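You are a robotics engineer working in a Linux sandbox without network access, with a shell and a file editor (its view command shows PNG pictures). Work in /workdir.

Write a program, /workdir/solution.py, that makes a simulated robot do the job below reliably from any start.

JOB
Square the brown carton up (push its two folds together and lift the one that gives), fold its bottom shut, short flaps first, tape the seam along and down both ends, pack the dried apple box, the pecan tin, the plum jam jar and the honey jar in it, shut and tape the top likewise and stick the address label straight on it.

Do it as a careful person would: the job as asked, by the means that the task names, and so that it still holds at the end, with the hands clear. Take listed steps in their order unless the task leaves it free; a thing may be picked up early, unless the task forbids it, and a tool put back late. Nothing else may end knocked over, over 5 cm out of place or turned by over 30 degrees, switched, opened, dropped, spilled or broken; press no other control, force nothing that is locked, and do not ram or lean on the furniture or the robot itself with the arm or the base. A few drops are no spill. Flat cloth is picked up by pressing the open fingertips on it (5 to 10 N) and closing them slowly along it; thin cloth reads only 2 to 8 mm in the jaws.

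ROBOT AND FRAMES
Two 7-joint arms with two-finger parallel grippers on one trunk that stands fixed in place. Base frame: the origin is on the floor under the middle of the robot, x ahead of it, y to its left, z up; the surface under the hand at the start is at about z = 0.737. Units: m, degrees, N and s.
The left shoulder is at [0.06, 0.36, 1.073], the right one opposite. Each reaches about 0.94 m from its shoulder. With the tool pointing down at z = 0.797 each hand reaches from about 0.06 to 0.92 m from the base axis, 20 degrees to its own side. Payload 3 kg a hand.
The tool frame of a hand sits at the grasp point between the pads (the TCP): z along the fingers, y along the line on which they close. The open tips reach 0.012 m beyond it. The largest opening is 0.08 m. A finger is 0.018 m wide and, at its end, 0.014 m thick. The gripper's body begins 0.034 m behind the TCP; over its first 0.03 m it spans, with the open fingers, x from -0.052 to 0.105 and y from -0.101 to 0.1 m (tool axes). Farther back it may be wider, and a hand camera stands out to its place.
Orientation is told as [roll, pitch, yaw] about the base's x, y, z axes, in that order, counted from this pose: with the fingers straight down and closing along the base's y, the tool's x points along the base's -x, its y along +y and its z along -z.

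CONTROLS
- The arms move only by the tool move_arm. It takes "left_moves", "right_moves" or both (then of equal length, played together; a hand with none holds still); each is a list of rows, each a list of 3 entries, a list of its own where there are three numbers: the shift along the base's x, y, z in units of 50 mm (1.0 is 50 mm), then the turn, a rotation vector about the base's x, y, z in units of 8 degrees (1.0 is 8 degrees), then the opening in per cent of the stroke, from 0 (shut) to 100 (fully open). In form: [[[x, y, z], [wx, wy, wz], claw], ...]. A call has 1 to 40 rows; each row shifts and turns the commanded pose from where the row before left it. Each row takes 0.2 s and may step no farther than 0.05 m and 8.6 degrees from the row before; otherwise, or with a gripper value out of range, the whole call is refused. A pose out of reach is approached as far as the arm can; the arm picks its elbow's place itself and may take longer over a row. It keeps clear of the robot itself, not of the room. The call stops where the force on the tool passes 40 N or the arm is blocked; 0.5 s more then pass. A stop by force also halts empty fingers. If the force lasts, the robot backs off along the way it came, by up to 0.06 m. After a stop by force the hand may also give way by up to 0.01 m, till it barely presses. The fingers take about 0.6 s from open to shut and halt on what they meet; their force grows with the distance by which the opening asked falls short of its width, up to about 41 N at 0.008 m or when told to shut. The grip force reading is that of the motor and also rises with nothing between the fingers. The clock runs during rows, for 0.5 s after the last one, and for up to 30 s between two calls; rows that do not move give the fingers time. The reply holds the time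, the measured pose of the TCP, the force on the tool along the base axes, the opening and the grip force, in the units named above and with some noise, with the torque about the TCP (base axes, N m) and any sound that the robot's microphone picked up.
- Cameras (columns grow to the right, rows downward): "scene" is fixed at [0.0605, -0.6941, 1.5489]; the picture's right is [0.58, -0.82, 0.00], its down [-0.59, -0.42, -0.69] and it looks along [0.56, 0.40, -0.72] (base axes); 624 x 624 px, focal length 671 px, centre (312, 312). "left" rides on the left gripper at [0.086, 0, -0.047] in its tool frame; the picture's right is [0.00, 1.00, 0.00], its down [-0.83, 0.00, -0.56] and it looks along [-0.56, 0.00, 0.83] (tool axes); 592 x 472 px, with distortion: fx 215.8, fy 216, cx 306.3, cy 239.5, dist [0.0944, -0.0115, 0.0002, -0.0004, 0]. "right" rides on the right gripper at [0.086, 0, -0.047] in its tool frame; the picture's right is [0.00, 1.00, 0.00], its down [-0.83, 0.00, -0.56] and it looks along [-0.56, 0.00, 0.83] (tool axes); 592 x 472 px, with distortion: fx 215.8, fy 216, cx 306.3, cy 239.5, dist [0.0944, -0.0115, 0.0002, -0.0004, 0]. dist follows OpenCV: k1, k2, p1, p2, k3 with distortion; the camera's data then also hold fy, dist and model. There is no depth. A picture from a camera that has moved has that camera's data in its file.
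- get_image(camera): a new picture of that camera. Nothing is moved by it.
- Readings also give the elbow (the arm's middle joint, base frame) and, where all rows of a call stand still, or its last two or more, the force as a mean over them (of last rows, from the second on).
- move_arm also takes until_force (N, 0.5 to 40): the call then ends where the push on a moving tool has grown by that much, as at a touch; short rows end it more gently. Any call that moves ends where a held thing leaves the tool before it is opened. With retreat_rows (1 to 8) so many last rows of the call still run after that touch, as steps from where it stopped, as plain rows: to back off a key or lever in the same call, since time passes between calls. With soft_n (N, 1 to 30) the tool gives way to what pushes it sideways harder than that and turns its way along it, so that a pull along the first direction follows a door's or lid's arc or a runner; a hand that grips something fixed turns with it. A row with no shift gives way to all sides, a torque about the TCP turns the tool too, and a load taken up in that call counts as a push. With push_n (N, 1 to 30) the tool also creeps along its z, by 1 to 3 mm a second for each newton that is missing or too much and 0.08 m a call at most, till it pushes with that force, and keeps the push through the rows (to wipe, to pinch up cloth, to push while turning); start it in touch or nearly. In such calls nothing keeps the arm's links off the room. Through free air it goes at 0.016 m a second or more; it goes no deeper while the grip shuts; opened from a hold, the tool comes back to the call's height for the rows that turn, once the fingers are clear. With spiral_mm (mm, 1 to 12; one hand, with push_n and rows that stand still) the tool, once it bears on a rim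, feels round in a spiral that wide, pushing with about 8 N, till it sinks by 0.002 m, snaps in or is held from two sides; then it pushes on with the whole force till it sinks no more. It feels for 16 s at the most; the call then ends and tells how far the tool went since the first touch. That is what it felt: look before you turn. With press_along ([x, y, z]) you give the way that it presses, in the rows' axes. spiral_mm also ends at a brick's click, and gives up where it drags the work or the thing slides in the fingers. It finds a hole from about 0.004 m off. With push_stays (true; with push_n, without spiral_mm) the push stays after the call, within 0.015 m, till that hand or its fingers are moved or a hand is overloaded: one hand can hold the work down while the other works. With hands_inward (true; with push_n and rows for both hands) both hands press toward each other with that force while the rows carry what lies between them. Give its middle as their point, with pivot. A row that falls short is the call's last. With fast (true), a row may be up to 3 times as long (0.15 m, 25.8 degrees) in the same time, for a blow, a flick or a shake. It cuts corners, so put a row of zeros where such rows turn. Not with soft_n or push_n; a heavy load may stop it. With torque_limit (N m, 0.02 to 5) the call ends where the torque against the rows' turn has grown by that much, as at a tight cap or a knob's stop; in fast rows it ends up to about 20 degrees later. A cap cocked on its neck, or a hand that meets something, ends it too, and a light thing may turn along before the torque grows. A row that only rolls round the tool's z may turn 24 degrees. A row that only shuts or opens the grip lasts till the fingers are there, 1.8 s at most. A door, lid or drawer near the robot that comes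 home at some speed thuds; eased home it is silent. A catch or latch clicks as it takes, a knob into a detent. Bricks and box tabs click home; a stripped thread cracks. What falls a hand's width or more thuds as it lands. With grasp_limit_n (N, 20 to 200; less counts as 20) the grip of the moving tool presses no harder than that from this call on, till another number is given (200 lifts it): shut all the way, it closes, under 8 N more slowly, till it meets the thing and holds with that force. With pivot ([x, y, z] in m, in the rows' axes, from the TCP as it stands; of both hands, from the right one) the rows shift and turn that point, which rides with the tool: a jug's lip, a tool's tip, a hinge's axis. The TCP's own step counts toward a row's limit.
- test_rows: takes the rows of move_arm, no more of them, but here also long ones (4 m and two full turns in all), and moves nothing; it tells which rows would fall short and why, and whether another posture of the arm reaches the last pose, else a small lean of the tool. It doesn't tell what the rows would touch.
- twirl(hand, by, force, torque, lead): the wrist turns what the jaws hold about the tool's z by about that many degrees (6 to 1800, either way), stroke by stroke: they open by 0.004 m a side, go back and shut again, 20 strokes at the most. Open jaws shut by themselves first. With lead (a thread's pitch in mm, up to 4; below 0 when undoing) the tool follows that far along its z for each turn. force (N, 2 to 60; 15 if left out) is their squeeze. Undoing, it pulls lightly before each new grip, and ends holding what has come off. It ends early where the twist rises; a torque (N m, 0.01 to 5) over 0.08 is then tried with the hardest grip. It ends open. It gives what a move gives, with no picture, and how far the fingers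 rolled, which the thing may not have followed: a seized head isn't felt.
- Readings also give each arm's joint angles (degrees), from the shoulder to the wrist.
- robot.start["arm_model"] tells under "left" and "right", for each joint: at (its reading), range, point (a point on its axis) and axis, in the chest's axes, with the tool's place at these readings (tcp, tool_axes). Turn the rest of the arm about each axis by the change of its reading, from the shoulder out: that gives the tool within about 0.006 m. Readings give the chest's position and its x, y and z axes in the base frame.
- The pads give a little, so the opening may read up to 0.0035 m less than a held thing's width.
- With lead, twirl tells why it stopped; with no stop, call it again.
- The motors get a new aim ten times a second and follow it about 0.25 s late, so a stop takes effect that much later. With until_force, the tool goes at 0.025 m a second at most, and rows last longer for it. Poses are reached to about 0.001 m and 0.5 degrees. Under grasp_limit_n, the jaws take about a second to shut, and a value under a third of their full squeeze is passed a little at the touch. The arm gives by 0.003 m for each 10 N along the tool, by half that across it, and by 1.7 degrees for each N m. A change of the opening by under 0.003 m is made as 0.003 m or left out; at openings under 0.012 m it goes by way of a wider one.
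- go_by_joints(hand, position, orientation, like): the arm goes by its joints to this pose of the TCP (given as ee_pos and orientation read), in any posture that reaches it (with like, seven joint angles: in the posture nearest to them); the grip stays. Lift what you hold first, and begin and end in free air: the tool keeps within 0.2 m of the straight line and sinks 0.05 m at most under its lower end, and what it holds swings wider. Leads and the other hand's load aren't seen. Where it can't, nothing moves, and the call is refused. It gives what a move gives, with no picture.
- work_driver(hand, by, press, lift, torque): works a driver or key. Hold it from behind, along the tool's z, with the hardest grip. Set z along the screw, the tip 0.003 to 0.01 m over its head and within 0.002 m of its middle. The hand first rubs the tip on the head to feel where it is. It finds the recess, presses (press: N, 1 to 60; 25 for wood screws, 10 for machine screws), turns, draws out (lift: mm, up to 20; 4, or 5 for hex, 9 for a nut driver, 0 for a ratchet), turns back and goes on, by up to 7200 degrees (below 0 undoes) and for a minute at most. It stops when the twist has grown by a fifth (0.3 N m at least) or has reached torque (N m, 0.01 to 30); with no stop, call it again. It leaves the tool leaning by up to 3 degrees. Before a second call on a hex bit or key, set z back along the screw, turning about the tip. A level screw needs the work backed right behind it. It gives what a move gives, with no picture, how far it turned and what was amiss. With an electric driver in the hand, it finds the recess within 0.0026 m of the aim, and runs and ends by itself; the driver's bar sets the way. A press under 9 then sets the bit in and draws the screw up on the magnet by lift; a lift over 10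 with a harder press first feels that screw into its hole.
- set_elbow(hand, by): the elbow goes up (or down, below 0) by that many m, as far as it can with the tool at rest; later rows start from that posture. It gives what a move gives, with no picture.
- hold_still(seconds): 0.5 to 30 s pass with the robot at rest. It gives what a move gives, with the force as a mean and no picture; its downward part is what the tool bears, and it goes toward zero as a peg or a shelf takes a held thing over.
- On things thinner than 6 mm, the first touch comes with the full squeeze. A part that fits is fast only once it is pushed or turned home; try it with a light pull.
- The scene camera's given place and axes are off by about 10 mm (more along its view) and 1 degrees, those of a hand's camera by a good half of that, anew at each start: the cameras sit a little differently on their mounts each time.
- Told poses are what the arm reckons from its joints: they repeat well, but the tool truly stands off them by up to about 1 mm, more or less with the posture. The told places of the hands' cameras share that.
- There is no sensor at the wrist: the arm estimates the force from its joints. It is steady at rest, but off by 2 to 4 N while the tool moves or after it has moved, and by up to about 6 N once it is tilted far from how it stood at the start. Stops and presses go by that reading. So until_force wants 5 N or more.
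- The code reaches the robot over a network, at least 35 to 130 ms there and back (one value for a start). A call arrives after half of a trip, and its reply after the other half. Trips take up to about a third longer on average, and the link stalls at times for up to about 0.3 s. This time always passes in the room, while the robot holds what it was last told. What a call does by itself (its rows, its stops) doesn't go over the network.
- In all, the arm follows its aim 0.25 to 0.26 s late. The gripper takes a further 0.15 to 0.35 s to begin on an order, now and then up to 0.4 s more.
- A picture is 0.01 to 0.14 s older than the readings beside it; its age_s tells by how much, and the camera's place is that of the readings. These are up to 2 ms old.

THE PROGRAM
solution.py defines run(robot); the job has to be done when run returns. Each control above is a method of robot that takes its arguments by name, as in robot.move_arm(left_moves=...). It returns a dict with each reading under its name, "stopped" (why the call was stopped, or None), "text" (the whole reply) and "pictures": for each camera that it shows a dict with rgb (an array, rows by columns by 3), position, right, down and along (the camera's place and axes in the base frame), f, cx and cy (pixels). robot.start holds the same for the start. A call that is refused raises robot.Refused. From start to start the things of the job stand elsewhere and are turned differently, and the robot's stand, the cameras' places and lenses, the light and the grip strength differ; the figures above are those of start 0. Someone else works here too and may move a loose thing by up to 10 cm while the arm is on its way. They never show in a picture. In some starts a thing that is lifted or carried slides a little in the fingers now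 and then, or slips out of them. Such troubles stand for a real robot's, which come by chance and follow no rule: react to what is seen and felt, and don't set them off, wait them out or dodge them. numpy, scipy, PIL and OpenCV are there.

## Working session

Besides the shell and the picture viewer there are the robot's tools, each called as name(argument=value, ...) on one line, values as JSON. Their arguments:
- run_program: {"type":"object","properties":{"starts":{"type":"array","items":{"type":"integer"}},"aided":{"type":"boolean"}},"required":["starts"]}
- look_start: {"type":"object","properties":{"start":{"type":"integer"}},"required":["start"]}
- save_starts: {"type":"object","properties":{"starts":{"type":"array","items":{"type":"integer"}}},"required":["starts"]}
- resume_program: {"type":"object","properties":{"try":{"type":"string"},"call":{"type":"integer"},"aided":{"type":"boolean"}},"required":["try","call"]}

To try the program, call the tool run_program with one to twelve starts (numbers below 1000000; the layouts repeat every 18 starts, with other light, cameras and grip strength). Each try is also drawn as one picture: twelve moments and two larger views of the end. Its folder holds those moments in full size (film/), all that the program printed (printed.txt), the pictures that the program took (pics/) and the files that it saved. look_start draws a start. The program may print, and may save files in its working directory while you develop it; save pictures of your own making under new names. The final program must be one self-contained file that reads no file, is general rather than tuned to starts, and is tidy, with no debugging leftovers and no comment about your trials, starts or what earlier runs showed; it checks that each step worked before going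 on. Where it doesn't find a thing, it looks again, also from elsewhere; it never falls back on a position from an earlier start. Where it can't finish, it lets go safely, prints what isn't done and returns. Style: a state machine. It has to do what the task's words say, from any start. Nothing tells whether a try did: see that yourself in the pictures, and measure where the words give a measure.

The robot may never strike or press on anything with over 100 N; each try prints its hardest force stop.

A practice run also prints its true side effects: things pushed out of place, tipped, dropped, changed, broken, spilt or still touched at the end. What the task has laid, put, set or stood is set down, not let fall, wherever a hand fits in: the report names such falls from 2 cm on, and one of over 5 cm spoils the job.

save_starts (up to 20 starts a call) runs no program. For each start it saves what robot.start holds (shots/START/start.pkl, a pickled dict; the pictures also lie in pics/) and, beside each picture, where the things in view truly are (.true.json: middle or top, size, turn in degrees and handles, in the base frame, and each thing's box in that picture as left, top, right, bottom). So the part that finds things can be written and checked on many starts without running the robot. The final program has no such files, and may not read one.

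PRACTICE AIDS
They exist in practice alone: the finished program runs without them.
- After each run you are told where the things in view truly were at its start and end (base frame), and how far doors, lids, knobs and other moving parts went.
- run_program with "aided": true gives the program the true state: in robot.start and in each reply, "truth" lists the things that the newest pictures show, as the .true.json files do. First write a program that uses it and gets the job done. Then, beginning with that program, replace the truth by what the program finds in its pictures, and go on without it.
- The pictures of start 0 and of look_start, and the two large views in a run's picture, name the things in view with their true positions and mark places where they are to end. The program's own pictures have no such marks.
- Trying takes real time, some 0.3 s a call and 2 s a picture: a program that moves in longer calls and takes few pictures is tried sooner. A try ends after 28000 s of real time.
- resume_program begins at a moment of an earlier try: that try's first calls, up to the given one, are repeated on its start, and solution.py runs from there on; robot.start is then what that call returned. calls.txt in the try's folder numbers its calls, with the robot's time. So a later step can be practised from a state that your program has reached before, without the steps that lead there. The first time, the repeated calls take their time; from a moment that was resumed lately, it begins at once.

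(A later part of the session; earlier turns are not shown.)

```bash
cd /workdir && ls src tools exp | head -100 && wc -l src/*.py && cp exp/final_093.py solution.py
```

```text
exp:
base0.py
dev.py
drop.py
e1.py
e10.py
e11.py
e12.py
e13.py
e14.py
e15.py
e16.py
e17.py
e18.py
e19.py
e2.py
e20.py
e21.py
e22.py
e23.py
e24.py
e25.py
e26.py
e27.py
e28.py
e3.py
e30.py
e4.py
e5.py
e6.py
e7.py
e8.py
e9.py
final_080.py
final_086.py
final_090.py
final_093.py
gundrop.py
inspect.py
shove.py
slip.py
src_080
src_086
src_090
src_093
tip.py
tip2.py
wronglid.py

src:
a_base.py
b_shapes.py
c_vision.py
d_things.py
e_poses.py
f_plan.py
g_arms.py
h_worker.py
i_job.py
z_dev.py

tools:
bind.py
build.sh
cam.py
ed.py
guess.py
guess2.py
hues.py
inset.py
inside.py
jarlog.sh
jars.py
jarset.py
kin.py
l.sh
labelcheck.py
last.sh
leaf.py
lib.py
lid.py
lidset.py
lying.py
lyingset.py
mont.py
moved.py
nudge.py
outl.py
pics.py
plansim.py
rightsim.py
seeall.py
sh.py
show.sh
slip.sh
sq.sh
st.py
sum.sh
tabs.py
tip.py
    87 src/a_base.py
    59 src/b_shapes.py
   275 src/c_vision.py
   183 src/d_things.py
   161 src/e_poses.py
   227 src/f_plan.py
   108 src/g_arms.py
   420 src/h_worker.py
   764 src/i_job.py
   109 src/z_dev.py
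  2393 total
```

```bash
cd /workdir && grep -n "SURE\|LABEL" src/*.py | head -80; cat tools/labelcheck.py
```

```text
src/d_things.py:159:CARTON, GUN, LABEL, LEAFLET = "carton", "tape gun", "address label", "leaflet"
src/d_things.py:160:OVERTURNED_GUN, STANDING_GUN, LAID_LABEL = overturned_gun_shape(), standing_gun_shape(), laid_label_shape()
src/d_things.py:167:    LABEL: [label_shape()],
src/f_plan.py:224:            spare[batch] = np.minimum(spare[batch], self.clearance(points, (GUN, LABEL, LEAFLET)))
src/h_worker.py:4:SURE = 0.62
src/h_worker.py:154:                places = places[gaps > (0.02 if other in (GUN, *GOODS) or name == LABEL else -0.008)]
src/h_worker.py:171:        if name not in (*GOODS, LABEL):
src/h_worker.py:181:            if found and found.trust > SURE:
src/h_worker.py:202:        self.room.things[name] = found = found if found.trust > SURE and not tipped else self.locate(name)
src/i_job.py:119:        for name in (LABEL, *GOODS):
src/i_job.py:156:            middle = np.mean([room.things[name].origin for name in (LABEL, *GOODS) if name in room.things], 0)
src/i_job.py:709:        feeder = self.room.things[LABEL]
src/i_job.py:711:            self.fits(way[0], feeder(label_pinch(-0.04, 0.01, way[1]))[0], 50, LABEL),
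src/i_job.py:716:        feeder = self.locate(LABEL, views)
src/i_job.py:745:            found = LAID_LABEL.find(self.look(middle, 0.24, right=(self.carton.yaw + yaw, 15)), middle[2], places)
src/i_job.py:746:            log('   label', self.carton.local(found.origin) * 1000, '%.1f trust %.2f' % (found.yaw - self.carton.yaw, found.trust), true_pose(LABEL) is not None and (found.pose - true_pose(LABEL)) * (1000, 1000, 1))  #DEV
src/i_job.py:747:            if found.trust > SURE:
src/z_dev.py:45:    p = vec(*t['centre'][:2], t['yaw'] + (90 if name in (LABEL, LEAFLET) else 0))
"""true and best false label trust on the survey views (and label-step views) of dev runs"""
exec(open('/workdir/tools/st.py').read())
log=lambda *a:0
def one(run):
    try: j=job(run,'lay_out',0); S=list(shots(run).values())
    except Exception: return None
    TR.clear(); V=[view(j,s) for s in S[:8]]; p=true_pose(LABEL)
    if p is None: return None
    sets=[[V[0],V[5],V[7]]]+[[view(j,s)] for s in S[8:] if s['state']=='survey' and run.endswith('1214')][:7]
    out=[]
    for k,vs in enumerate(sets):
        t=j.match(LABEL,vs,p,.04); keep=j.room.places
        j.room.places=lambda *a:(lambda P:P[np.linalg.norm((P-p)[:,:2],axis=1)>.09])(keep(*a)); f=j.match(LABEL,vs); del j.room.places
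        out.append((run,k,t.trust,norm((t.pose-p)[:2]),wrap(t.yaw-p[2]),f.trust))
    return out
runs=[d.split('/')[-1] for d in sorted(glob.glob('/workdir/runs/09[45]_*')+glob.glob('/workdir/runs/08[345]_*')+glob.glob('/workdir/runs/07[39]_*'))]
with multiprocessing.Pool() as pool: R=[x for r in pool.map(one,runs) if r for x in r]
A=np.array([r[2:] for r in R if r[1]==0]); print(len(A),'true min/5%%/median %.2f %.2f %.2f'%tuple(np.percentile(A[:,0],[0,5,50])),'err max %.1f mm %.1f deg'%(1000*A[:,1].max(),np.abs(A[:,2]).max()),'false max/95%% %.2f %.2f'%tuple(np.percentile(A[:,3],[100,95])))
print('1214:',' '.join('%.2f/%.2f'%(r[2],r[5]) for r in R if r[0].endswith('1214')))
```

```bash
cd /workdir && cat src/h_worker.py
```

```text
# --------------------------------------------------------------------------- looking and handling

SURE = 0.62
OPEN, SHUT = (0, 0, 0, 0), (90, 90, 90, 90)
GRIP_FORCE = {APPLES: 20, PECANS: 30}
JAR_LEAN = {JAM: 15, HONEY: 0}


def bottom_up(right, left, short, shear=90):
    return resting(carton(shear, OPEN, (right, short, left, short)))


def claw_for(found):
    """The opening that lets the fingers down on both sides of one of the goods."""
    return (found.shape.size[1] + 0.013) / 0.0008


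def gun_grasp(found):
    return (vec(-0.1, 0.027, 0.027), GUN_GRASP[1]) if found.shape is OVERTURNED_GUN else GUN_GRASP


def is_tipped(name, found):
    return name in JAR_LEAN and found.shape is not SHAPES[name][0]


def is_lying(name, found):
    return name in JAR_LEAN and len(found.shape.turns) > 1


def righted(name, jar, grasp, pose):
    """The tipped jar at pose and the grasp on it, after most of a quarter turn toward upright; it settles by the rest."""
    shape = SHAPES[name][0 if is_lying(name, jar) else 1]
    turn = rot(Y, -80) @ rot(Z, -bearing(-grasp[1][:, 2]))
    place = turn @ (grasp[0] - Z * jar.shape.size[2] / 2) + Z * (shape.size[2] / 2 + 0.004)
    return Found(shape, pose, jar.origin[2], jar.trust), (place, turn @ grasp[1])


def upright(right, left, far, near):
    return resting(carton(90, SHUT, (right, far, left, near)))


class Worker:
    """The skills that the steps of the job share."""

    def __init__(self, robot):
        self.arms = Arms(robot)
        self.room = Room(USUAL_TABLE, None)
        self.held, self.packed, self.packing = {}, [], False
        self.reserved = np.zeros((0, 3))

    @property
    def carton(self):
        return self.room.things[CARTON]

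    def is_inside(self, point):
        """Whether the point lies in the carton while that stands open."""
        return self.packing and distance(self.carton.local(point), block(LENGTH, WIDTH, 1, z=-0.5)) < 0

    # ---- moving

    def body(self, hand, pose):
        """Points of the hand and of what it holds."""
        points = [hand_points(pose, self.arms.claw[hand])]
        if hand in self.held:
            _, found, grasp = self.held[hand]
            points.append(in_tool(solid_points(found.shape.bounds), grasp) @ pose[1].T + pose[0])
        return np.vstack(points)

    def route(self, hand, goal):
        """A way to the goal that rises as far as it must to pass over everything, and comes down slowly."""
        for height in np.arange(0, 0.46, 0.03):
            ends = [within_reach(hand, pose, self.room.table + height) for pose in (self.arms.pose(hand), goal)]
            path = blend(hand, *ends)
            points = np.vstack([self.body(hand, pose) for pose in path])
            if min(self.room.clearance(points, self.room.things), points[:, 2].min() - self.room.table) > 0.02:
                break
        descent = np.linspace(path[-1][0], goal[0], 2 + int(norm(goal[0] - path[-1][0]) / 0.016))
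        return path + [(place, goal[1]) for place in descent[1:]]

    def travel(self, goals, claw=None):
        """Take the hands to their goals together, or else one after the other."""
        if claw is not None:
            self.arms.claw.update({hand: claw for hand in goals if hand not in self.held})
        step = 0.03 if any(hand in self.held for hand in goals) else 0.04
        self.arms.raise_elbows(goals)
        try:
            self.arms.move({hand: self.route(hand, goal) for hand, goal in goals.items()}, step)
        except FellShort:
            for hand, goal in goals.items():
                if self.arms.twisted(hand, 90):
                    with contextlib.suppress(FellShort):
                        self.arms.move({hand: [within_reach(hand, self.arms.pose(hand), self.room.table + 0.38)]})
                    self.arms.by_joints(hand, HOME[hand], ELBOW_UP)
                self.arms.raise_elbows(goals)
                self.arms.move({hand: self.route(hand, goal)}, step)
        self.arms.raise_elbows(goals)

    def park(self, *hands):
        away = [hand for hand in hands if norm(self.arms.pose(hand)[0] - HOME[hand][0]) > 0.02]
        if away:
            self.travel({hand: HOME[hand] for hand in away})
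        for hand in away:
            if self.arms.twisted(hand, 20):
                self.arms.by_joints(hand, HOME[hand], ELBOW_UP)

    def make_way(self, *working):
        self.park(*(hand for hand in HANDS if hand not in working))

    def approach(self, claw=None, **goals):
        """Travel to poses that are given in the carton's frame."""
        self.travel({hand: self.carton(goal)[0] for hand, goal in goals.items()}, claw)

    def reach_across(self, pose):
        """Bring the left hand near a level pose at the carton, in the posture that keeps its wrist off the table."""
        pose = within_reach("left", backed(self.carton(pose)[0], 0.1), self.room.table + 0.25)
        self.park(*HANDS)
        with contextlib.suppress(Trouble):
            self.arms.by_joints("left", pose, [40, 25, 0, 110, 120, 55, float(90 * pose[1][2, 0] - 65)])

    def go(self, left=(), right=(), **options):
        """Move through poses that are given in the carton's frame."""
        paths = {hand: self.carton(*poses) for hand, poses in zip(HANDS, (left, right)) if poses}
        return self.arms.move(paths, **options)

    def both(self, pose_of, stages, **options):
        self.go(*([pose_of(hand, *stage) for stage in stages] for hand in HANDS), **options)

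    def lift(self, hand, height, **options):
        self.arms.move({hand: [raised(self.arms.pose(hand), height)]}, **options)

    # ---- looking

    def look(self, target, away, **angles):
        """Pictures of the target, by each named hand from its (yaw, tilt)."""
        self.make_way(*angles, *self.held)
        with contextlib.suppress(FellShort):
            self.travel({hand: viewpoint(hand, target, away, *angle) for hand, angle in angles.items()}, claw=100)
        return [self.arms.view(hand) for hand in angles]

    def overview(self):
        sights = zip(HANDS, (0.08, -0.42))
        self.travel({hand: viewpoint(hand, vec(0.64, y, self.room.table), 0.48, 0, 18) for hand, y in sights}, claw=100)
        return [self.arms.view(hand) for hand in HANDS]

    def match(self, name, views, near=None, within=0.12):
        """The best match of the thing in the views, anywhere on the table or near a place."""
        places = self.room.places(0.01)
        if near is not None:
            places = places[np.linalg.norm((places - near)[:, :2], axis=1) < within]
        for other in self.room.others(name, *GOODS[len(self.packed):], self.packing and CARTON):
            for part in self.room.things[other].blocks:
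                gaps = distance(places + Z * (self.room.table + 0.02), part)
                places = places[gaps > (0.02 if other in (GUN, *GOODS) or name == LABEL else -0.008)]
        for view in views if self.packing else ():
            view.into(placed([block(LENGTH, WIDTH, 0, z=TOP_HINGE)], self.carton.pose, self.room.table))
        upright, *tipped = (shape.find(views, self.room.table, places) for shape in SHAPES[name])
        for found in tipped:
            found.trust *= 0.88
        best = max([upright, *tipped], key=lambda found: found.trust)
        return toward_lid(name, best, views) if is_lying(name, best) else best

    def locate(self, name, views=()):
        """Find the thing in the views, or else where it was, where it seems to be and all over the table."""
        def sight_of(found):
            hand = min(HANDS, key=lambda hand: norm(found.origin + 0.15 * Y - SHOULDER[hand]))
            return hand, *found.origin[:2], bearing(found.origin - SHOULDER[hand])

        sights = [("left", 0.6, 0.08, -35), ("right", 0.62, -0.5, 10), ("right", 0.68, -0.2, 70),
                  ("left", 0.72, 0.05, -80), ("right", 0.5, -0.25, -60), ("left", 0.5, 0.2, 30)]
        if name not in (*GOODS, LABEL):
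            sights.insert(2, ("right", 0.6, -0.75, -35))
            sights.sort(key=lambda sight: sight[0] == "left")
        if self.packing:
            sights.insert(0, ("right", *self.carton.pose - Z * 90))
        if name in self.room.things:
            sights.insert(0, sight_of(self.room.things[name]))
        likeliest = 0.4
        while True:
            found = self.match(name, views) if views else None
            if found and found.trust > SURE:
                self.room.things[name] = found
                return found
            if found and found.trust > likeliest:
                likeliest = found.trust + 0.05
                sights.insert(1, sight_of(found))
            if not sights:
                raise Trouble(f"the {name} is nowhere to be seen")
            hand, x, y, yaw = sights.pop(0)
            views = self.look(vec(x, y, self.room.table), 0.38, **{hand: (yaw, 10)})

    def confirm(self, name, hand):
        """Look at the thing from where the hand is, or else from elsewhere; returns whether it has stayed in place.

        The overturned tape gun and a tipped jar show more exactly from afar how they lie, so that is kept.
        """
        before = self.room.things[name]
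        found = self.match(name, [self.arms.view(hand)], before.origin)
        moved, tipped = norm(found.origin - before.origin), is_tipped(name, before)
        if found.shape is before.shape is OVERTURNED_GUN and moved < 0.025 or tipped and moved < 0.005:
            return True
        self.room.things[name] = found = found if found.trust > SURE and not tipped else self.locate(name)
        return np.allclose(found.shape.size, before.shape.size) and norm(found.origin - before.origin) < 0.012

    def look_at_carton(self, height, yaw=55, tilt=33):
        angles = {hand: (-SIDE[hand] * yaw, tilt) for hand in HANDS if hand not in self.held}
        return self.look(self.carton.at(0, 0, height / 2), 0.42, **angles)

    def see_carton(self, model, guesses, slack, views=None):
        """Fit the carton's pose and a model's angles, from the guess that covers it best; returns the angles."""
        table, expected = self.room.table, self.carton.pose

        def fitted(pose, angles):
            return fit(views, lambda x: placed(model(*x[3:]), x, table), [*pose, *angles], [0.01, 0.01, 4, *slack],
                       "card", "table paper", (16, 8, 4, 3))

        def covered(pose, angles):
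            solid = placed(model(*angles), pose, table)
            return sum((3 * view.mask("card dark orange") - 2 * view.valid)[view.cover(solid)].sum() for view in views)

        for sight in ((), (80, 38), (42, 48)):
            views = views or self.look_at_carton(corners_of(model(*guesses[0]))[:, 2].max(), *sight)
            fits = [fitted(expected, guesses[0])]
            if fits[0][1] < 0.6:
                poses = grid(span(expected[0], 0.15, 0.015), span(expected[1], 0.15, 0.015), span(expected[2], 42, 7))
                for angles in guesses:
                    probes = [(solid_points(model(*angles))[::5] * 0.95, "card", 1)]
                    fits.append(fitted(search(views, probes, poses, table)[0], angles))
            pose = max(fits, key=lambda f: f[1])[0][:3]
            best, edges = fitted(pose, guesses[np.argmax([covered(pose, angles) for angles in guesses])])
            if edges > 0.45:
                self.note_carton(model(*best[3:]), best, edges)
                return best[3:]
            views = None
        raise Trouble("the carton does not look as it should")

    def note_carton(self, solid, pose, trust=1.0):
        low, high = corners_of(solid).min(0), corners_of(solid).max(0)
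        shape = Shape(solid, [], [], "card", bounds=[slab(low, *np.diag(high - low))])
        self.room.things[CARTON] = Found(shape, pose, self.room.table, trust)

    # ---- picking and placing

    def fits(self, hand, pose, claw, name):
        """The room to spare for the hand in this pose, at the named thing."""
        spare = min(ease(hand, *pose), ease(hand, *backed(pose, 0.07)))
        if spare < 0:
            return spare - 0.1
        points, others = hand_points(pose, claw), self.room.others(name)
        if self.is_inside(pose[0]):
            others.remove(CARTON)
            spare = min(spare, *(room_inside(self.carton.local(points - way * pose[1][:, 2])) for way in (0, 0.08)))
        if name in GOODS and pose[1][2, 2] > -cos(20):
            points = np.vstack([points, forearm_points(hand, pose)])
        return min(spare, points[:len(PALM), 2].min() - self.room.table, self.room.clearance(points, others))

    def grasps(self, name, found, hand, use="moving", room=0.003):
        """The grasps for moving, packing or righting, in the thing's frame, that this hand has room for; best first."""
        top, is_round = found.shape.size[2], len(found.shape.turns) == 1
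        if name in JAR_LEAN:
            heights, for_packing = [top - (0.011 if is_round else 0.02)], (JAR_LEAN[name], 0)
            slants = itertools.product((0, 7, 15, -15, -30, -45), [0] if is_round else span(0, 0.012, 0.012))
        else:
            heights, for_packing = [top - 0.008, top - 0.004], (0, 0.006)
            slants = [*itertools.product((0, 12, -12), span(0, 0.02, 0.01)), (-28, 0.018)]
        turns = range(0, 360, 10 if is_round else 180)
        ways = itertools.product(heights, turns, [for_packing] if use == "packing" else slants)
        if use == "righting":
            ways = [(top / 2 + 0.005, turn + back, slant) for turn in turns[::3] if is_tipped(name, found)
                    for back, slant in ((0, (28, -0.007)), (180, (-48, 0.007)))]
        rated = []
        for height, turn, (lean, offset) in ways:
            grasp = box_grasp(height, turn, lean, offset)
            pose, = found(grasp)
            spare = self.fits(hand, pose, claw_for(found), name)
            fuss = abs(lean) + 300 * (abs(offset) + height) + abs(wrist_angle(hand, *pose)) / 20
            if spare > room:
                rated.append((fuss / 5000 - min(spare, 0.015), grasp))
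        return [grasp for _, grasp in sorted(rated, key=lambda r: r[0])]

    def take(self, name, hand, choose):
        """Pick the thing up with the grasp that choose gives for it; on the table, look again just before."""
        def hover(height, claw):
            found = self.room.things[name]
            grasp = choose(found)
            self.make_way(hand)
            self.travel({hand: backed(found(grasp)[0], height)}, claw)
            return found, grasp

        inside = self.is_inside(self.room.things[name].origin)
        for _ in range(1 if inside else 5):
            found, _ = hover(0.08, 100)
            if not (inside or self.confirm(name, hand)):
                continue
            width, claw = (0.022, 60) if name == GUN else (found.shape.size[1], claw_for(found))
            found, grasp = hover(0.06, claw)
            pose, = found(grasp)
            short = 0
            if self.arms.move({hand: [pose]}, 0.003, until_force=12):
                short = norm(self.arms.pose(hand)[0] - pose[0])
            if short <= (0 if name == GUN else 0.005):
                self.arms.grip(hand, 0, grasp_limit_n=GRIP_FORCE.get(name, 200))
                if abs(self.arms.opening(hand) - width) < 0.005:
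                    self.held[hand] = name, self.room.things.pop(name), backed(grasp, short)
                    self.arms.move({hand: [backed(pose, 0.03)]}, 0.01)
                    return self.held[hand][2]
                self.arms.grip(hand, claw, grasp_limit_n=200)
            self.arms.move({hand: [backed(pose, 0.08)]}, 0.02)
        raise Trouble(f"the fingers do not get round the {name}")

    def release(self, hand, claw=88):
        self.arms.grip(hand, claw, grasp_limit_n=200)
        return self.held.pop(hand)

    def put(self, hand, pose):
        """Set what the hand holds down on the table at pose (x, y, yaw)."""
        name, found, grasp = self.held[hand]
        there = Found(found.shape, pose, self.room.table, found.trust)
        goal, = there(grasp)
        self.travel({hand: backed(goal, 0.03)})
        self.arms.move({hand: [backed(goal, way) for way in (0.005, 0.003, 0.002, 0.001, 0)]}, 0.005, until_force=14)
        self.release(hand, 60 if name == GUN else 88)
        self.room.things[name] = there
        self.arms.move({hand: [backed(goal, 0.07)]})

    def free_place(self, name, hand, found, grasp, next_use, most_turn):
        """Where the thing could be set down out of the way, so that it can be taken for its next use if it has one."""
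        room, corners = self.room, solid_points(found.shape.bounds)
        places = room.places(0.02, 0.06)
        places = places[reach(hand, places + Z * (room.table + 0.1), DOWN) > -0.05]
        poses = (places[:, None] + grid([0], [0], span(found.yaw, most_turn, 45))).reshape(-1, 3)
        points = np.array([placed([corners], pose, room.table)[0] for pose in poses])
        gaps = room.clearance(points, room.others(name))
        left, right = (np.linalg.norm((poses - SHOULDER[h])[:, :2], axis=1) > 0.76 for h in HANDS)
        cost = np.linalg.norm((poses - found.pose) * (1, 1, 0.0004), axis=1) + 0.6 * left + 0.3 * right * (1 + left)
        taker = "right" if next_use == "packing" else hand
        for gap, kept in ((0.04, 0.025), (0.02, 0.025), (0.012, 0.012)):
            for pose in poses[np.argsort(cost)][gaps[np.argsort(cost)] > gap]:
                there = Found(found.shape, pose, room.table, found.trust)
                if (distance(self.reserved, there.blocks[0]).min(initial=1) > kept
                        and self.fits(hand, there(grasp)[0], 88, name) > kept / 3
                        and (not next_use or self.grasps(name, there, taker, next_use, room=0.01))):
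                    return pose
        return None

    def carry(self, name, hand, room, next_use, use="moving"):
        """Carry one of the goods to a free place, and right it on the way if asked; returns whether the hand could."""
        def as_set_down(found, grasp, pose):
            return righted(name, found, grasp, pose) if use == "righting" else (found, grasp)

        def plan(found):
            most_turn = 180 if "righting" in (use, next_use) else 90
            for grasp in self.grasps(name, found, hand, use, room)[:3]:
                place = self.free_place(name, hand, *as_set_down(found, grasp, found.pose), next_use, most_turn)
                if place is not None:
                    return grasp, place
            raise Trouble(f"there is no room to move the {name}")

        try:
            plan(self.room.things[name])
        except Trouble:
            return False
        room -= 0.003
        self.take(name, hand, lambda found: plan(found)[0])
        _, taken, grasp = self.held[hand]
        place = plan(taken)[1]
        self.held[hand] = name, *as_set_down(taken, grasp, place)
        self.put(hand, place)
        return True

    def shift_good(self, name, next_use=None):
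        """Move one of the goods to a free place; returns whether a hand could."""
        if self.is_inside(self.room.things[name].origin):
            return self.carry(name, "right", -0.002, next_use)
        return (any(self.carry(name, hand, 0.003, next_use) for hand in HANDS)
                or name not in JAR_LEAN and self.pull_out(name)
                or any(self.carry(name, hand, -0.003, next_use) for hand in HANDS))

    def right_jar(self, name):
        """Turn a tipped jar toward upright, or else take it where there is room for that; returns whether a hand could."""
        hands = () if self.is_inside(self.room.things[name].origin) else HANDS
        return (any(self.carry(name, hand, 0.006, then, "righting") for then in ("packing", None) for hand in hands)
                or self.shift_good(name, "righting"))

    def pull_out(self, name):
        """Slide a box by its top to where the fingers can get round it; returns whether a hand could."""
        found, room = self.room.things[name], self.room
        holds = [(hand, box_grasp(found.shape.size[2] + TIP + 0.002, turn, lean, offset)) for hand in HANDS
                 for turn in (90, 270, 60, 120, 240, 300) for lean in (0, 12, -12) for offset in (0, 0.01, -0.01)]
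        hand, hold = max(holds, key=lambda way: min(0.012, self.fits(way[0], found(way[1])[0], 30, name)))
        for far, way in itertools.product((0.05, 0.08, 0.11, 0.14), range(0, 360, 15)):
            path = [Found(found.shape, pose, room.table, 1) for pose in
                    np.linspace(found.pose, found.pose + far * heading(way), 5)[1:]]
            if (distance(path[-1].origin, room.top) < -0.06
                    and all(room.clearance(solid_points(f.blocks), room.others(name)) > 0
                            and self.fits(hand, f(hold)[0], 30, name) > 0.002 for f in path)
                    and self.grasps(name, path[-1], hand, room=0.008)):
                self.make_way(hand)
                self.slide(hand, found, hold, path[-1].pose, 8, 30)
                room.things[name] = path[-1]
                return True
        return False

    def slide(self, hand, found, grasp, goal, force, claw):
        """Press the pads on the thing and slide it over the table to goal (x, y, yaw).

        A wide thing turns with the pads only while it glides, so a sharp turn is made in small circles.
        """
        change = goal - found.pose
        circles = max(0, round((0.012 * abs(change[2]) - norm(change[:2])) / 0.05))
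        way = [found.pose + share * change + 0.009 * heading(360 * circles * share) * min(circles, 1)
               for share in np.linspace(0, 1, 9 + 8 * circles)[1:-1]]
        self.travel({hand: raised(found(grasp)[0], 0.04)}, claw)
        self.arms.move({hand: found(grasp)}, 0.015)
        self.arms.press(hand, force)
        self.arms.aim[hand] = found(grasp)[0]
        self.arms.move({hand: [Frame(pose, self.room.table)(grasp)[0] for pose in (*way, goal)]}, 0.008,
                       touching=True, push_n=force, press_along=[0, 0, -1])
        self.lift(hand, 0.06)
```

```bash
cd /workdir && cat src/f_plan.py; sed -n 95,183p src/d_things.py
```

```text
# --------------------------------------------------------------------------- room and reach

SHOULDER = {hand: vec(0.06, 0.36 * SIDE[hand], 1.073) for hand in HANDS}
WRIST = 0.207
PALM = np.vstack([
    grid((-0.03, 0, 0.03), span(0, 0.1, 0.025), (-0.036, -0.07, -0.1)),
    grid((-0.052, 0.055, 0.08, 0.105), (-0.024, 0, 0.024), (-0.035, -0.07)),
    grid((-0.088, -0.06), (-0.03, 0, 0.03), (-0.11, -0.135, -0.16)),
    *(circle(0.046, z) for z in (-0.11, -0.15)),
    *(circle(0.06, z) for z in (-0.18, -0.22, -0.26)),
])


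def hand_points(pose, claw=100):
    """Points on the hand and the wrist."""
    half = 0.0004 * claw
    fingers = [grid((-HALF_FINGER, HALF_FINGER), (-half - thick, -half, half, half + thick), [z])
               for z, thick in ((TIP, 0.014), (-0.012, 0.018), (-0.03, 0.026))]
    return np.vstack([PALM, *fingers]) @ pose[1].T + pose[0]


def forearm_points(hand, pose):
    """Points under the lowest way that the arm can take from the wrist to the shoulder."""
    wrist = backed(pose, WRIST)[0]
    hub = wrist + 0.088 * tool(pose[1][:, 2], SHOULDER[hand] - wrist)[:, 0]
    return (np.linspace(hub, SHOULDER[hand], 15)[:, None] + circle(0.11, -0.065)).reshape(-1, 3)


def solid_points(solid):
    """Points along the edges of a solid."""
    points = []
    for part in solid:
        for ends in (np.roll(part, 1, 1), part[::-1]):
            for a, b in zip(part.reshape(-1, 3), ends.reshape(-1, 3)):
                points.append(np.linspace(a, b, 1 + int(norm(b - a) / 0.025), endpoint=False))
    return np.vstack(points)


def in_tool(points, grasp):
    return (points - grasp[0]) @ grasp[1]


def distance(points, part):
    """How far the points lie outside a block or a drum, at least; below 0 inside it."""
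    edges = np.array([part[0, 1], part[0, -1], part[1, 0]]) - part[0, 0]
    size, offsets = np.linalg.norm(edges, axis=1), points - part.mean((0, 1))
    a, b, c = np.moveaxis(np.abs(offsets @ (edges.T / size)) - size / 2, -1, 0)
    if len(part[0]) > 4:
        a = b = np.linalg.norm(np.cross(offsets, unit(edges[2])), axis=-1) - norm(part[0, 0] - part[0].mean(0))
    return np.maximum(np.maximum(a, b), c)


def twist(axes):
    """How far the tool is turned about its fingers, apart from its lean."""
    turn = axes @ DOWN
    return np.degrees(np.arctan2(turn[..., 1, 0] - turn[..., 0, 1], turn[..., 0, 0] + turn[..., 1, 1]))


def wrist_angle(hand, place, axes):
    """About what the last joint reads in this pose."""
    arm = place - SHOULDER[hand]
    ahead = np.degrees(np.arctan2(arm[..., 1], arm[..., 0]))
    aside = axes[..., 1, 2] * cos(ahead) - axes[..., 0, 2] * sin(ahead)
    return wrap(SIDE[hand] * (twist(axes) - ahead + 85 * aside) + 45) - 45


def reach(hand, place, axes):
    """By how much the arm could stretch farther."""
    arm = place - WRIST * axes[..., 2] - SHOULDER[hand]
    along = (arm * axes[..., 2]).sum(-1)
    return 0.71 - np.hypot(along, np.sqrt((arm ** 2).sum(-1) - along ** 2) - 0.088)


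def ease(hand, place, axes):
    """How far the arm is from being stretched out, folded up or at the end of its last joint."""
    unfolded = np.linalg.norm(place - WRIST * axes[..., 2] - SHOULDER[hand], axis=-1) - 0.252
    turn_left = 164 - np.abs(wrist_angle(hand, place, axes) + 45)
    return np.minimum(np.minimum(reach(hand, place, axes), unfolded), 0.002 * turn_left)


def blend(hand, start, goal):
    """Poses on the way from start to goal, with the wrist turning the way that it can go."""
    turn = SIDE[hand] * (wrist_angle(hand, *goal) - wrist_angle(hand, *start))
    turn += wrap(twist(goal[1]) - twist(start[1]) - turn)
    ends = [np.r_[place, rotvec(axes @ DOWN @ rot(Z, -twist(axes))), twist(start[1]) + extra]
            for (place, axes), extra in ((start, 0), (goal, turn))]
    count = 2 + int(max(norm(goal[0] - start[0]) / 0.038, norm((ends[1] - ends[0])[3:]) / 7))
    return [(v[:3], matrix(v[3:6]) @ rot(Z, v[6]) @ DOWN) for v in np.linspace(*ends, count)]


def within_reach(hand, pose, height):
    """The pose lifted to at least that height and drawn in as far as the arm needs."""
    place, axes = pose
    if place[2] >= height:
        return pose
    place = vec(place[0], place[1], height)
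    while reach(hand, place, axes) < 0.012:
        place = place + 0.005 * unit((SHOULDER[hand] - place) * (1, 1, 0))
    return place, axes


def viewpoint(hand, target, away, yaw, tilt):
    """A pose from which the hand's camera looks at target, as near to that yaw and tilt as it can."""
    ahead = bearing(target - SHOULDER[hand])
    for share in np.linspace(0, 1, 11):
        level, slant = heading(yaw + share * wrap(ahead - yaw)), tilt + share * max(0, 55 - tilt)
        along, down = leaning(level, slant), leaning(level, slant + 90)
        axes = np.array([np.cross(down, along), down, along]).T @ CAMERA_AXES.T
        place = target - along * away - axes @ CAMERA_AT
        if ease(hand, place, axes) > 0.02:
            break
    return place, axes


def elbow_room(left, right):
    """How far the left wrist stays from the right arm, with the hands in these poses."""
    wrist, arm = (place - WRIST * axes[..., 2] - SHOULDER["right"] for place, axes in (left, right))
    return np.cross(arm, wrist)[..., 2] / np.linalg.norm(arm[..., :2], axis=-1) - 0.135


def wrist_room(left):
    """About how much nearer the left hand could come before its wrist is bent back to the stop."""
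    place, axes = left
    arm = (place - WRIST * axes[..., 2] - SHOULDER["left"]) * (1, 1, 0)
    length = np.linalg.norm(arm, axis=-1)
    return length - 0.5 * (arm * axes[..., 2]).sum(-1) / length - 0.19


def handle_room(right):
    """How far the end of the held tape gun's handle stays from the right shoulder's post and crosspiece."""
    place, axes = right
    end = place + 0.101 * axes[..., 0] - SHOULDER["right"]
    across = np.cross(Z, place - WRIST * axes[..., 2] - SHOULDER["right"])
    across /= np.linalg.norm(across, axis=-1, keepdims=True)
    nearest = across * np.clip((end * across).sum(-1, keepdims=True), -0.075, 0.075)
    return np.linalg.norm([end - nearest, end * (1, 1, 0)], axis=-1).min(0) - 0.078


def room_inside(points):
    """How far points, in the open carton's frame, stay from its walls and flaps; the right flap is bent out."""
    x, y, z = points[points[:, 2] < TOP_HINGE + FLAP + 0.005].T
    return np.min([LENGTH / 2 - np.abs(x), WIDTH / 2 - y, WIDTH / 2 + y + np.maximum(0, z - TOP_HINGE)])


class Sweep:
    """The room that a stage of the work needs round the carton, and the poses that it must reach."""

    def __init__(self, poses, points, feet, gaps=()):
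        self.poses, self.feet, self.gaps = poses, feet, gaps
        points = np.vstack([points] + [hand_points(pose) for hand in poses for pose in poses[hand]])
        points = points[np.argsort(points[:, 2])]
        _, lowest = np.unique(np.round(points[:, :2] / 0.015), axis=0, return_index=True)
        self.points = points[lowest][points[lowest, 2] < 0.3]


def squaring_sweep():
    squared = Frame((SQUARED_AT, 0, 0), 0)
    poses = {"left": [fold_stop(3, 0), fold_stop(10, 0.06), fold_stop(23, 0.07), fold_stop(46, 0.04, 112, 0.06)],
             "right": [fold_lift(2, -0.015, 15), fold_lift(50, 0, 35, 0.06), fold_lift(135, 0, 35, SQUARE_SHIFT)]}
    for hand in HANDS:
        poses[hand] += squared(stand_clamp(hand, 0, 0, 0.012), stand_clamp(hand, 90, 0, 0.03),
                               short_pair(hand, -10, 0.12), short_pair(hand, 90, 0.05))
    tubes = [placed(lying_carton(shear), (SQUARED_AT + WIDTH / 2 * cos(shear), 0, 0), 0) for shear in (60, 135)]
    points = solid_points(lying_carton(2) + tubes[0] + tubes[1] + [drum(0.153, 0, SQUARED_AT)])
    feet = np.vstack([grid((-0.205, 0.12), (-0.05, 0.05), [0]), corners_of([block(0.25, 0.18, 0, SQUARED_AT)])])
    return Sweep(poses, points, feet, [(wrist_room, [fold_stop(46, 0.04, 112, 0.06)])])


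def closing_sweep():
    poses, flipped = {hand: [] for hand in HANDS}, Frame((FLIP_SHIFT, 0, 0), 0)
    splayed = placed(resting(carton(90, (90,) * 4, (-85, 0, 0, 0))), flipped.pose, 0)
    points = [solid_points(splayed + [block(0.31, 0.18, 0.1, FLIP_SHIFT / 2, z=0.05), block(0.25, 0.18, 0)])]
    for hinge, there in ((BOTTOM_HINGE, Frame((0, 0, 0), 0)), (TOP_HINGE, flipped)):
        poses["left"] += there(seam_hold(hinge, 0.06), edge_hold(hinge, 0))
        for x, z, slope in ((0.147, -0.044, 97), (0.155, 0.1, 97), (-0.136, -0.045, 33), (-0.142, -0.005, 35),
                            (-0.155, -0.04, 45)):
            (place, axes), = there(gun_pose(x, hinge + z, slope))
            poses["right"].append((place, axes))
            points.append(in_tool(solid_points(SHAPES[GUN][0].solid), GUN_GRASP) @ axes.T + place)
    for hand in HANDS:
        poses[hand] += [flip_clamp(hand, turned, 0, 0.012) for turned in (0, 180)]
        poses[hand] += [flip_clamp(hand, turned, 0.05) for turned in (45, 90, 135)]
        poses[hand] += [long_push(hand, BOTTOM_HINGE, 95, 0.04)]
    poses["left"] += flipped(flap_brace(0, 0.04), long_push("left", TOP_HINGE, -25, 0.08, 88))
    poses["right"] += flipped(long_push("right", TOP_HINGE, -75, 0.1, 75), box_slot(1, 0.02, 0.24),
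                              box_slot(-1, 0.03, 0.03), short_push(-1, -10, 0.085, 45), short_push(1, -10, 0.085, 45))
    gaps = [(elbow_room, flipped(seam_hold(0, 0), gun_pose(0.17, 0, 97))),
            (handle_room, [gun_pose(-0.129, 0.145, 33)]), (handle_room, flipped(gun_pose(-0.135, 0.095, 35)))]
    return Sweep(poses, np.vstack(points), corners_of([block(0.25, 0.18, 0)]), gaps)


class Room:
    """The table and what stands on it."""

    def __init__(self, table, top):
        self.table, self.top, self.things = table, top, {}

    def places(self, step, border=0.0):
        """Places (x, y, 0) all over the part of the table that the arms may get to."""
        places = grid(span(0.62, 0.38, step), span(-0.24, 0.8, step), [0])
        return places[distance(places + Z * self.table, self.top) < -border]

    def clearance(self, points, names):
        """The least distance of a set of points (or of each of many) from the named things."""
        gaps = [distance(points, part).min(-1) for name in names for part in self.things[name].blocks]
        return np.min(gaps + [np.ones(points.shape[:-2])], axis=0)

    def others(self, *names):
        return [name for name in self.things if name not in names]

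    def margins(self, sweep, spots):
        """For each spot: the room and reach to spare for the sweep, and how many goods are in its way."""
        origins, turns = spots * (1, 1, 0) + Z * self.table, np.array([rot(Z, yaw) for yaw in spots[:, 2]])
        spare = -distance(origins[:, None] + sweep.feet @ turns.swapaxes(1, 2), self.top).max(1)
        for hand, poses in sweep.poses.items():
            for place, axes in poses:
                spare = np.minimum(spare, ease(hand, origins + turns @ place, turns @ axes))
        for gap, poses in sweep.gaps:
            spare = np.minimum(spare, gap(*((origins + turns @ place, turns @ axes) for place, axes in poses)))
        in_way = np.zeros(len(spots))
        for batch in np.array_split(np.flatnonzero(spare > min(0, spare.max()) - 0.02), 20):
            points = origins[batch, None] + sweep.points @ turns[batch].swapaxes(1, 2)
            spare[batch] = np.minimum(spare[batch], self.clearance(points, (GUN, LABEL, LEAFLET)))
            in_way[batch] = sum(self.clearance(points, [name]) < 0.01 for name in GOODS if name in self.things)
        return spare, in_way

    return max((Found(jar.shape, jar.pose + Z * turn, jar.origin[2], jar.trust) for turn in (0, 180)), key=like_lid)


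def gun_shape():
    """The origin is the middle of the roll; x points to the nose."""
    handle = block(0.127, 0.021, 0.027, -0.1255, -0.027, 0.016)
    probes = [(circle(0.02, 0.057), "red", 0.3), (circle(0.047, 0.056), "orange", 0.3),
              (grid(span(-0.13, 0.05, 0.01), [-0.027], [0.04]), "red pink", 0.4)]
    bounds = [drum(0.058, 0.058), handle, block(0.08, 0.06, 0.058, 0.08, -0.045)]
    return Shape([drum(0.054, 0.049, z=0.006), handle], probes, range(0, 360, 4), "orange red", bounds=bounds)


def overturned_gun_shape():
    """The tape gun with its side plate up, which hides half of the roll."""
    handle = block(0.127, 0.021, 0.027, -0.1255, 0.027, 0.01)
    rim = circle(0.045, 0.052)
    probes = [(rim, "not table", 0.15), (rim, "orange", 0.05), (rim[rim[:, 1] < -0.02], "orange", 0.26),
              (grid(span(-0.135, 0.04, 0.01), [0.027], [0.033]), "red pink", 0.3),
              (grid(span(-0.01, 0.05, 0.025), (0.005, 0.03), [0.057]), "not orange red", 0.26)]
    bounds = [drum(0.058, 0.062), handle, block(0.08, 0.06, 0.07, 0.08, 0.045)]
    solid = [drum(0.054, 0.049, z=0.004), handle, block(0.11, 0.058, 0.002, -0.022, 0.016, 0.054)]
    return Shape(solid, probes, range(0, 360, 4), "not table", bounds=bounds)


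def standing_gun_shape():
    """The tape gun on its roller and the end of its handle, with the side plate to its left."""
    probes = [(circle(0.018, 0.1), "orange card", 0.14), (circle(0.03, 0.08), "orange red card", 0.26),
              (grid(span(-0.135, 0.04, 0.01), [0], [0.02]), "red pink", 0.3),
              (grid(span(-0.14, 0.03, 0.015), (-0.04, 0.04), [0.01]), "table", 0.1),
              (grid(span(0, 0.03, 0.015), (-0.06, 0.06), [0.07]), "not orange red", 0.2)]
    parts = gun_shape().solid + [block(0.11, 0.058, 0.002, -0.022, -0.016)]
    solid = resting([part - Z * 0.03 for part in parts], rot(Y, -7) @ rot(X, 90))
    return Shape(solid, probes, range(0, 360, 4), "not table", bounds=[block(0.32, 0.06, 0.115, -0.035)])


def label_shape():
    """The label on its dark grey feeder; x points from its free end into the feeder."""
    around = frame(0.14, 0.1, FEEDER_HEIGHT)
    probes = [(frame(0.104, 0.068, FEEDER_HEIGHT), "white", 0.5),
              (around[around[:, 0] > -0.03], "not paper card", 0.35), (around[around[:, 0] < -0.03], "not paper", 0.15)]
    return Shape([block(0.115, 0.077, 0.001, z=FEEDER_HEIGHT)], probes, range(-72, 73, 6), "white", "not paper",
                 [block(0.142, 0.12, FEEDER_HEIGHT + 0.003, 0.014)])


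def laid_label_shape():
    probes = [(frame(0.104, 0.068, 0), "white", 0.5), (frame(0.14, 0.1, 0), "not white", 0.5)]
    return Shape([block(0.115, 0.077, 0.001)], probes, range(-90, 90, 6), "white", "not white")


def leaflet_shape():
    """The origin is the middle of its lower edge; x points to where it leans."""
    up = vec(sin(28), 0, cos(28))
    across = span(0, 0.2, 0.025)
    probes = [(grid([0], (-0.02, 0, 0.02), [0]) + up * 0.015, "paper", 0.05),
              (grid([-0.015], (-0.02, 0, 0.02), [0]), "table card", 0.05),
              (np.vstack([grid([0], across, [0]) + up * rise for rise in (0.015, 0.04)]), "paper", 0.4),
              (grid([-0.015], across, [0]), "table card", 0.3),
              (grid([0.01], (-0.25, -0.235, 0.235, 0.25), [0]), "not paper", 0.2)]
    board, with_stand = (slab(-Y * 0.211, Y * 0.422, up * 0.3, np.cross(Y, up) * depth) for depth in (0.003, 0.17))
    return Shape([board], probes, range(-45, 46, 3), "paper", bounds=[with_stand])


JAR_RADIUS, JAR_HEIGHT, FEEDER_HEIGHT = 0.0255, 0.057, 0.075
APPLES, PECANS, JAM, HONEY = GOODS = ("dried apple box", "pecan tin", "plum jam jar", "honey jar")
CARTON, GUN, LABEL, LEAFLET = "carton", "tape gun", "address label", "leaflet"
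OVERTURNED_GUN, STANDING_GUN, LAID_LABEL = overturned_gun_shape(), standing_gun_shape(), laid_label_shape()
SHAPES = {
    APPLES: [box_shape(0.105, 0.052, 0.034, "green"), box_shape(0.105, 0.034, 0.052, "green")],
    PECANS: [box_shape(0.09, 0.054, 0.03, "blue"), box_shape(0.09, 0.03, 0.054, "blue")],
    JAM: [jar_shape("pink"), *lying_jar_shapes("plum"), jar_shape("plum")],
    HONEY: [jar_shape("cream"), *lying_jar_shapes("orange"), jar_shape("orange")],
    GUN: [gun_shape(), OVERTURNED_GUN, STANDING_GUN],
    LABEL: [label_shape()],
    LEAFLET: [leaflet_shape()],
}


def table_outline(views, table):
    """The corners of the table's top: it lies where the most of its colour and the least of others is seen."""
    xs, ys, poses, score = span(0.75, 0.6, 0.01), span(-0.2, 0.9, 0.01), [], []
    says = [1.0 * view.mask("table") - view.mask("not table paper card") for view in views]
    for yaw in range(-20, 21):
        cells = grid(xs, ys, [table]) @ rot(Z, yaw).T
        votes = np.sign(sum(view.lookup(say, view.project(cells)) for view, say in zip(views, says)))
        score.append(cv2.blur(votes.reshape(len(xs), -1), (121, 71), borderType=cv2.BORDER_CONSTANT).ravel())
        poses.append(cells + Z * (yaw - table))
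    pose = np.array(poses)[score > np.max(score) - 0.006].mean(0)
    return placed([block(0.695, 1.2, 1.0, z=-0.5)], pose, table)[0]
```

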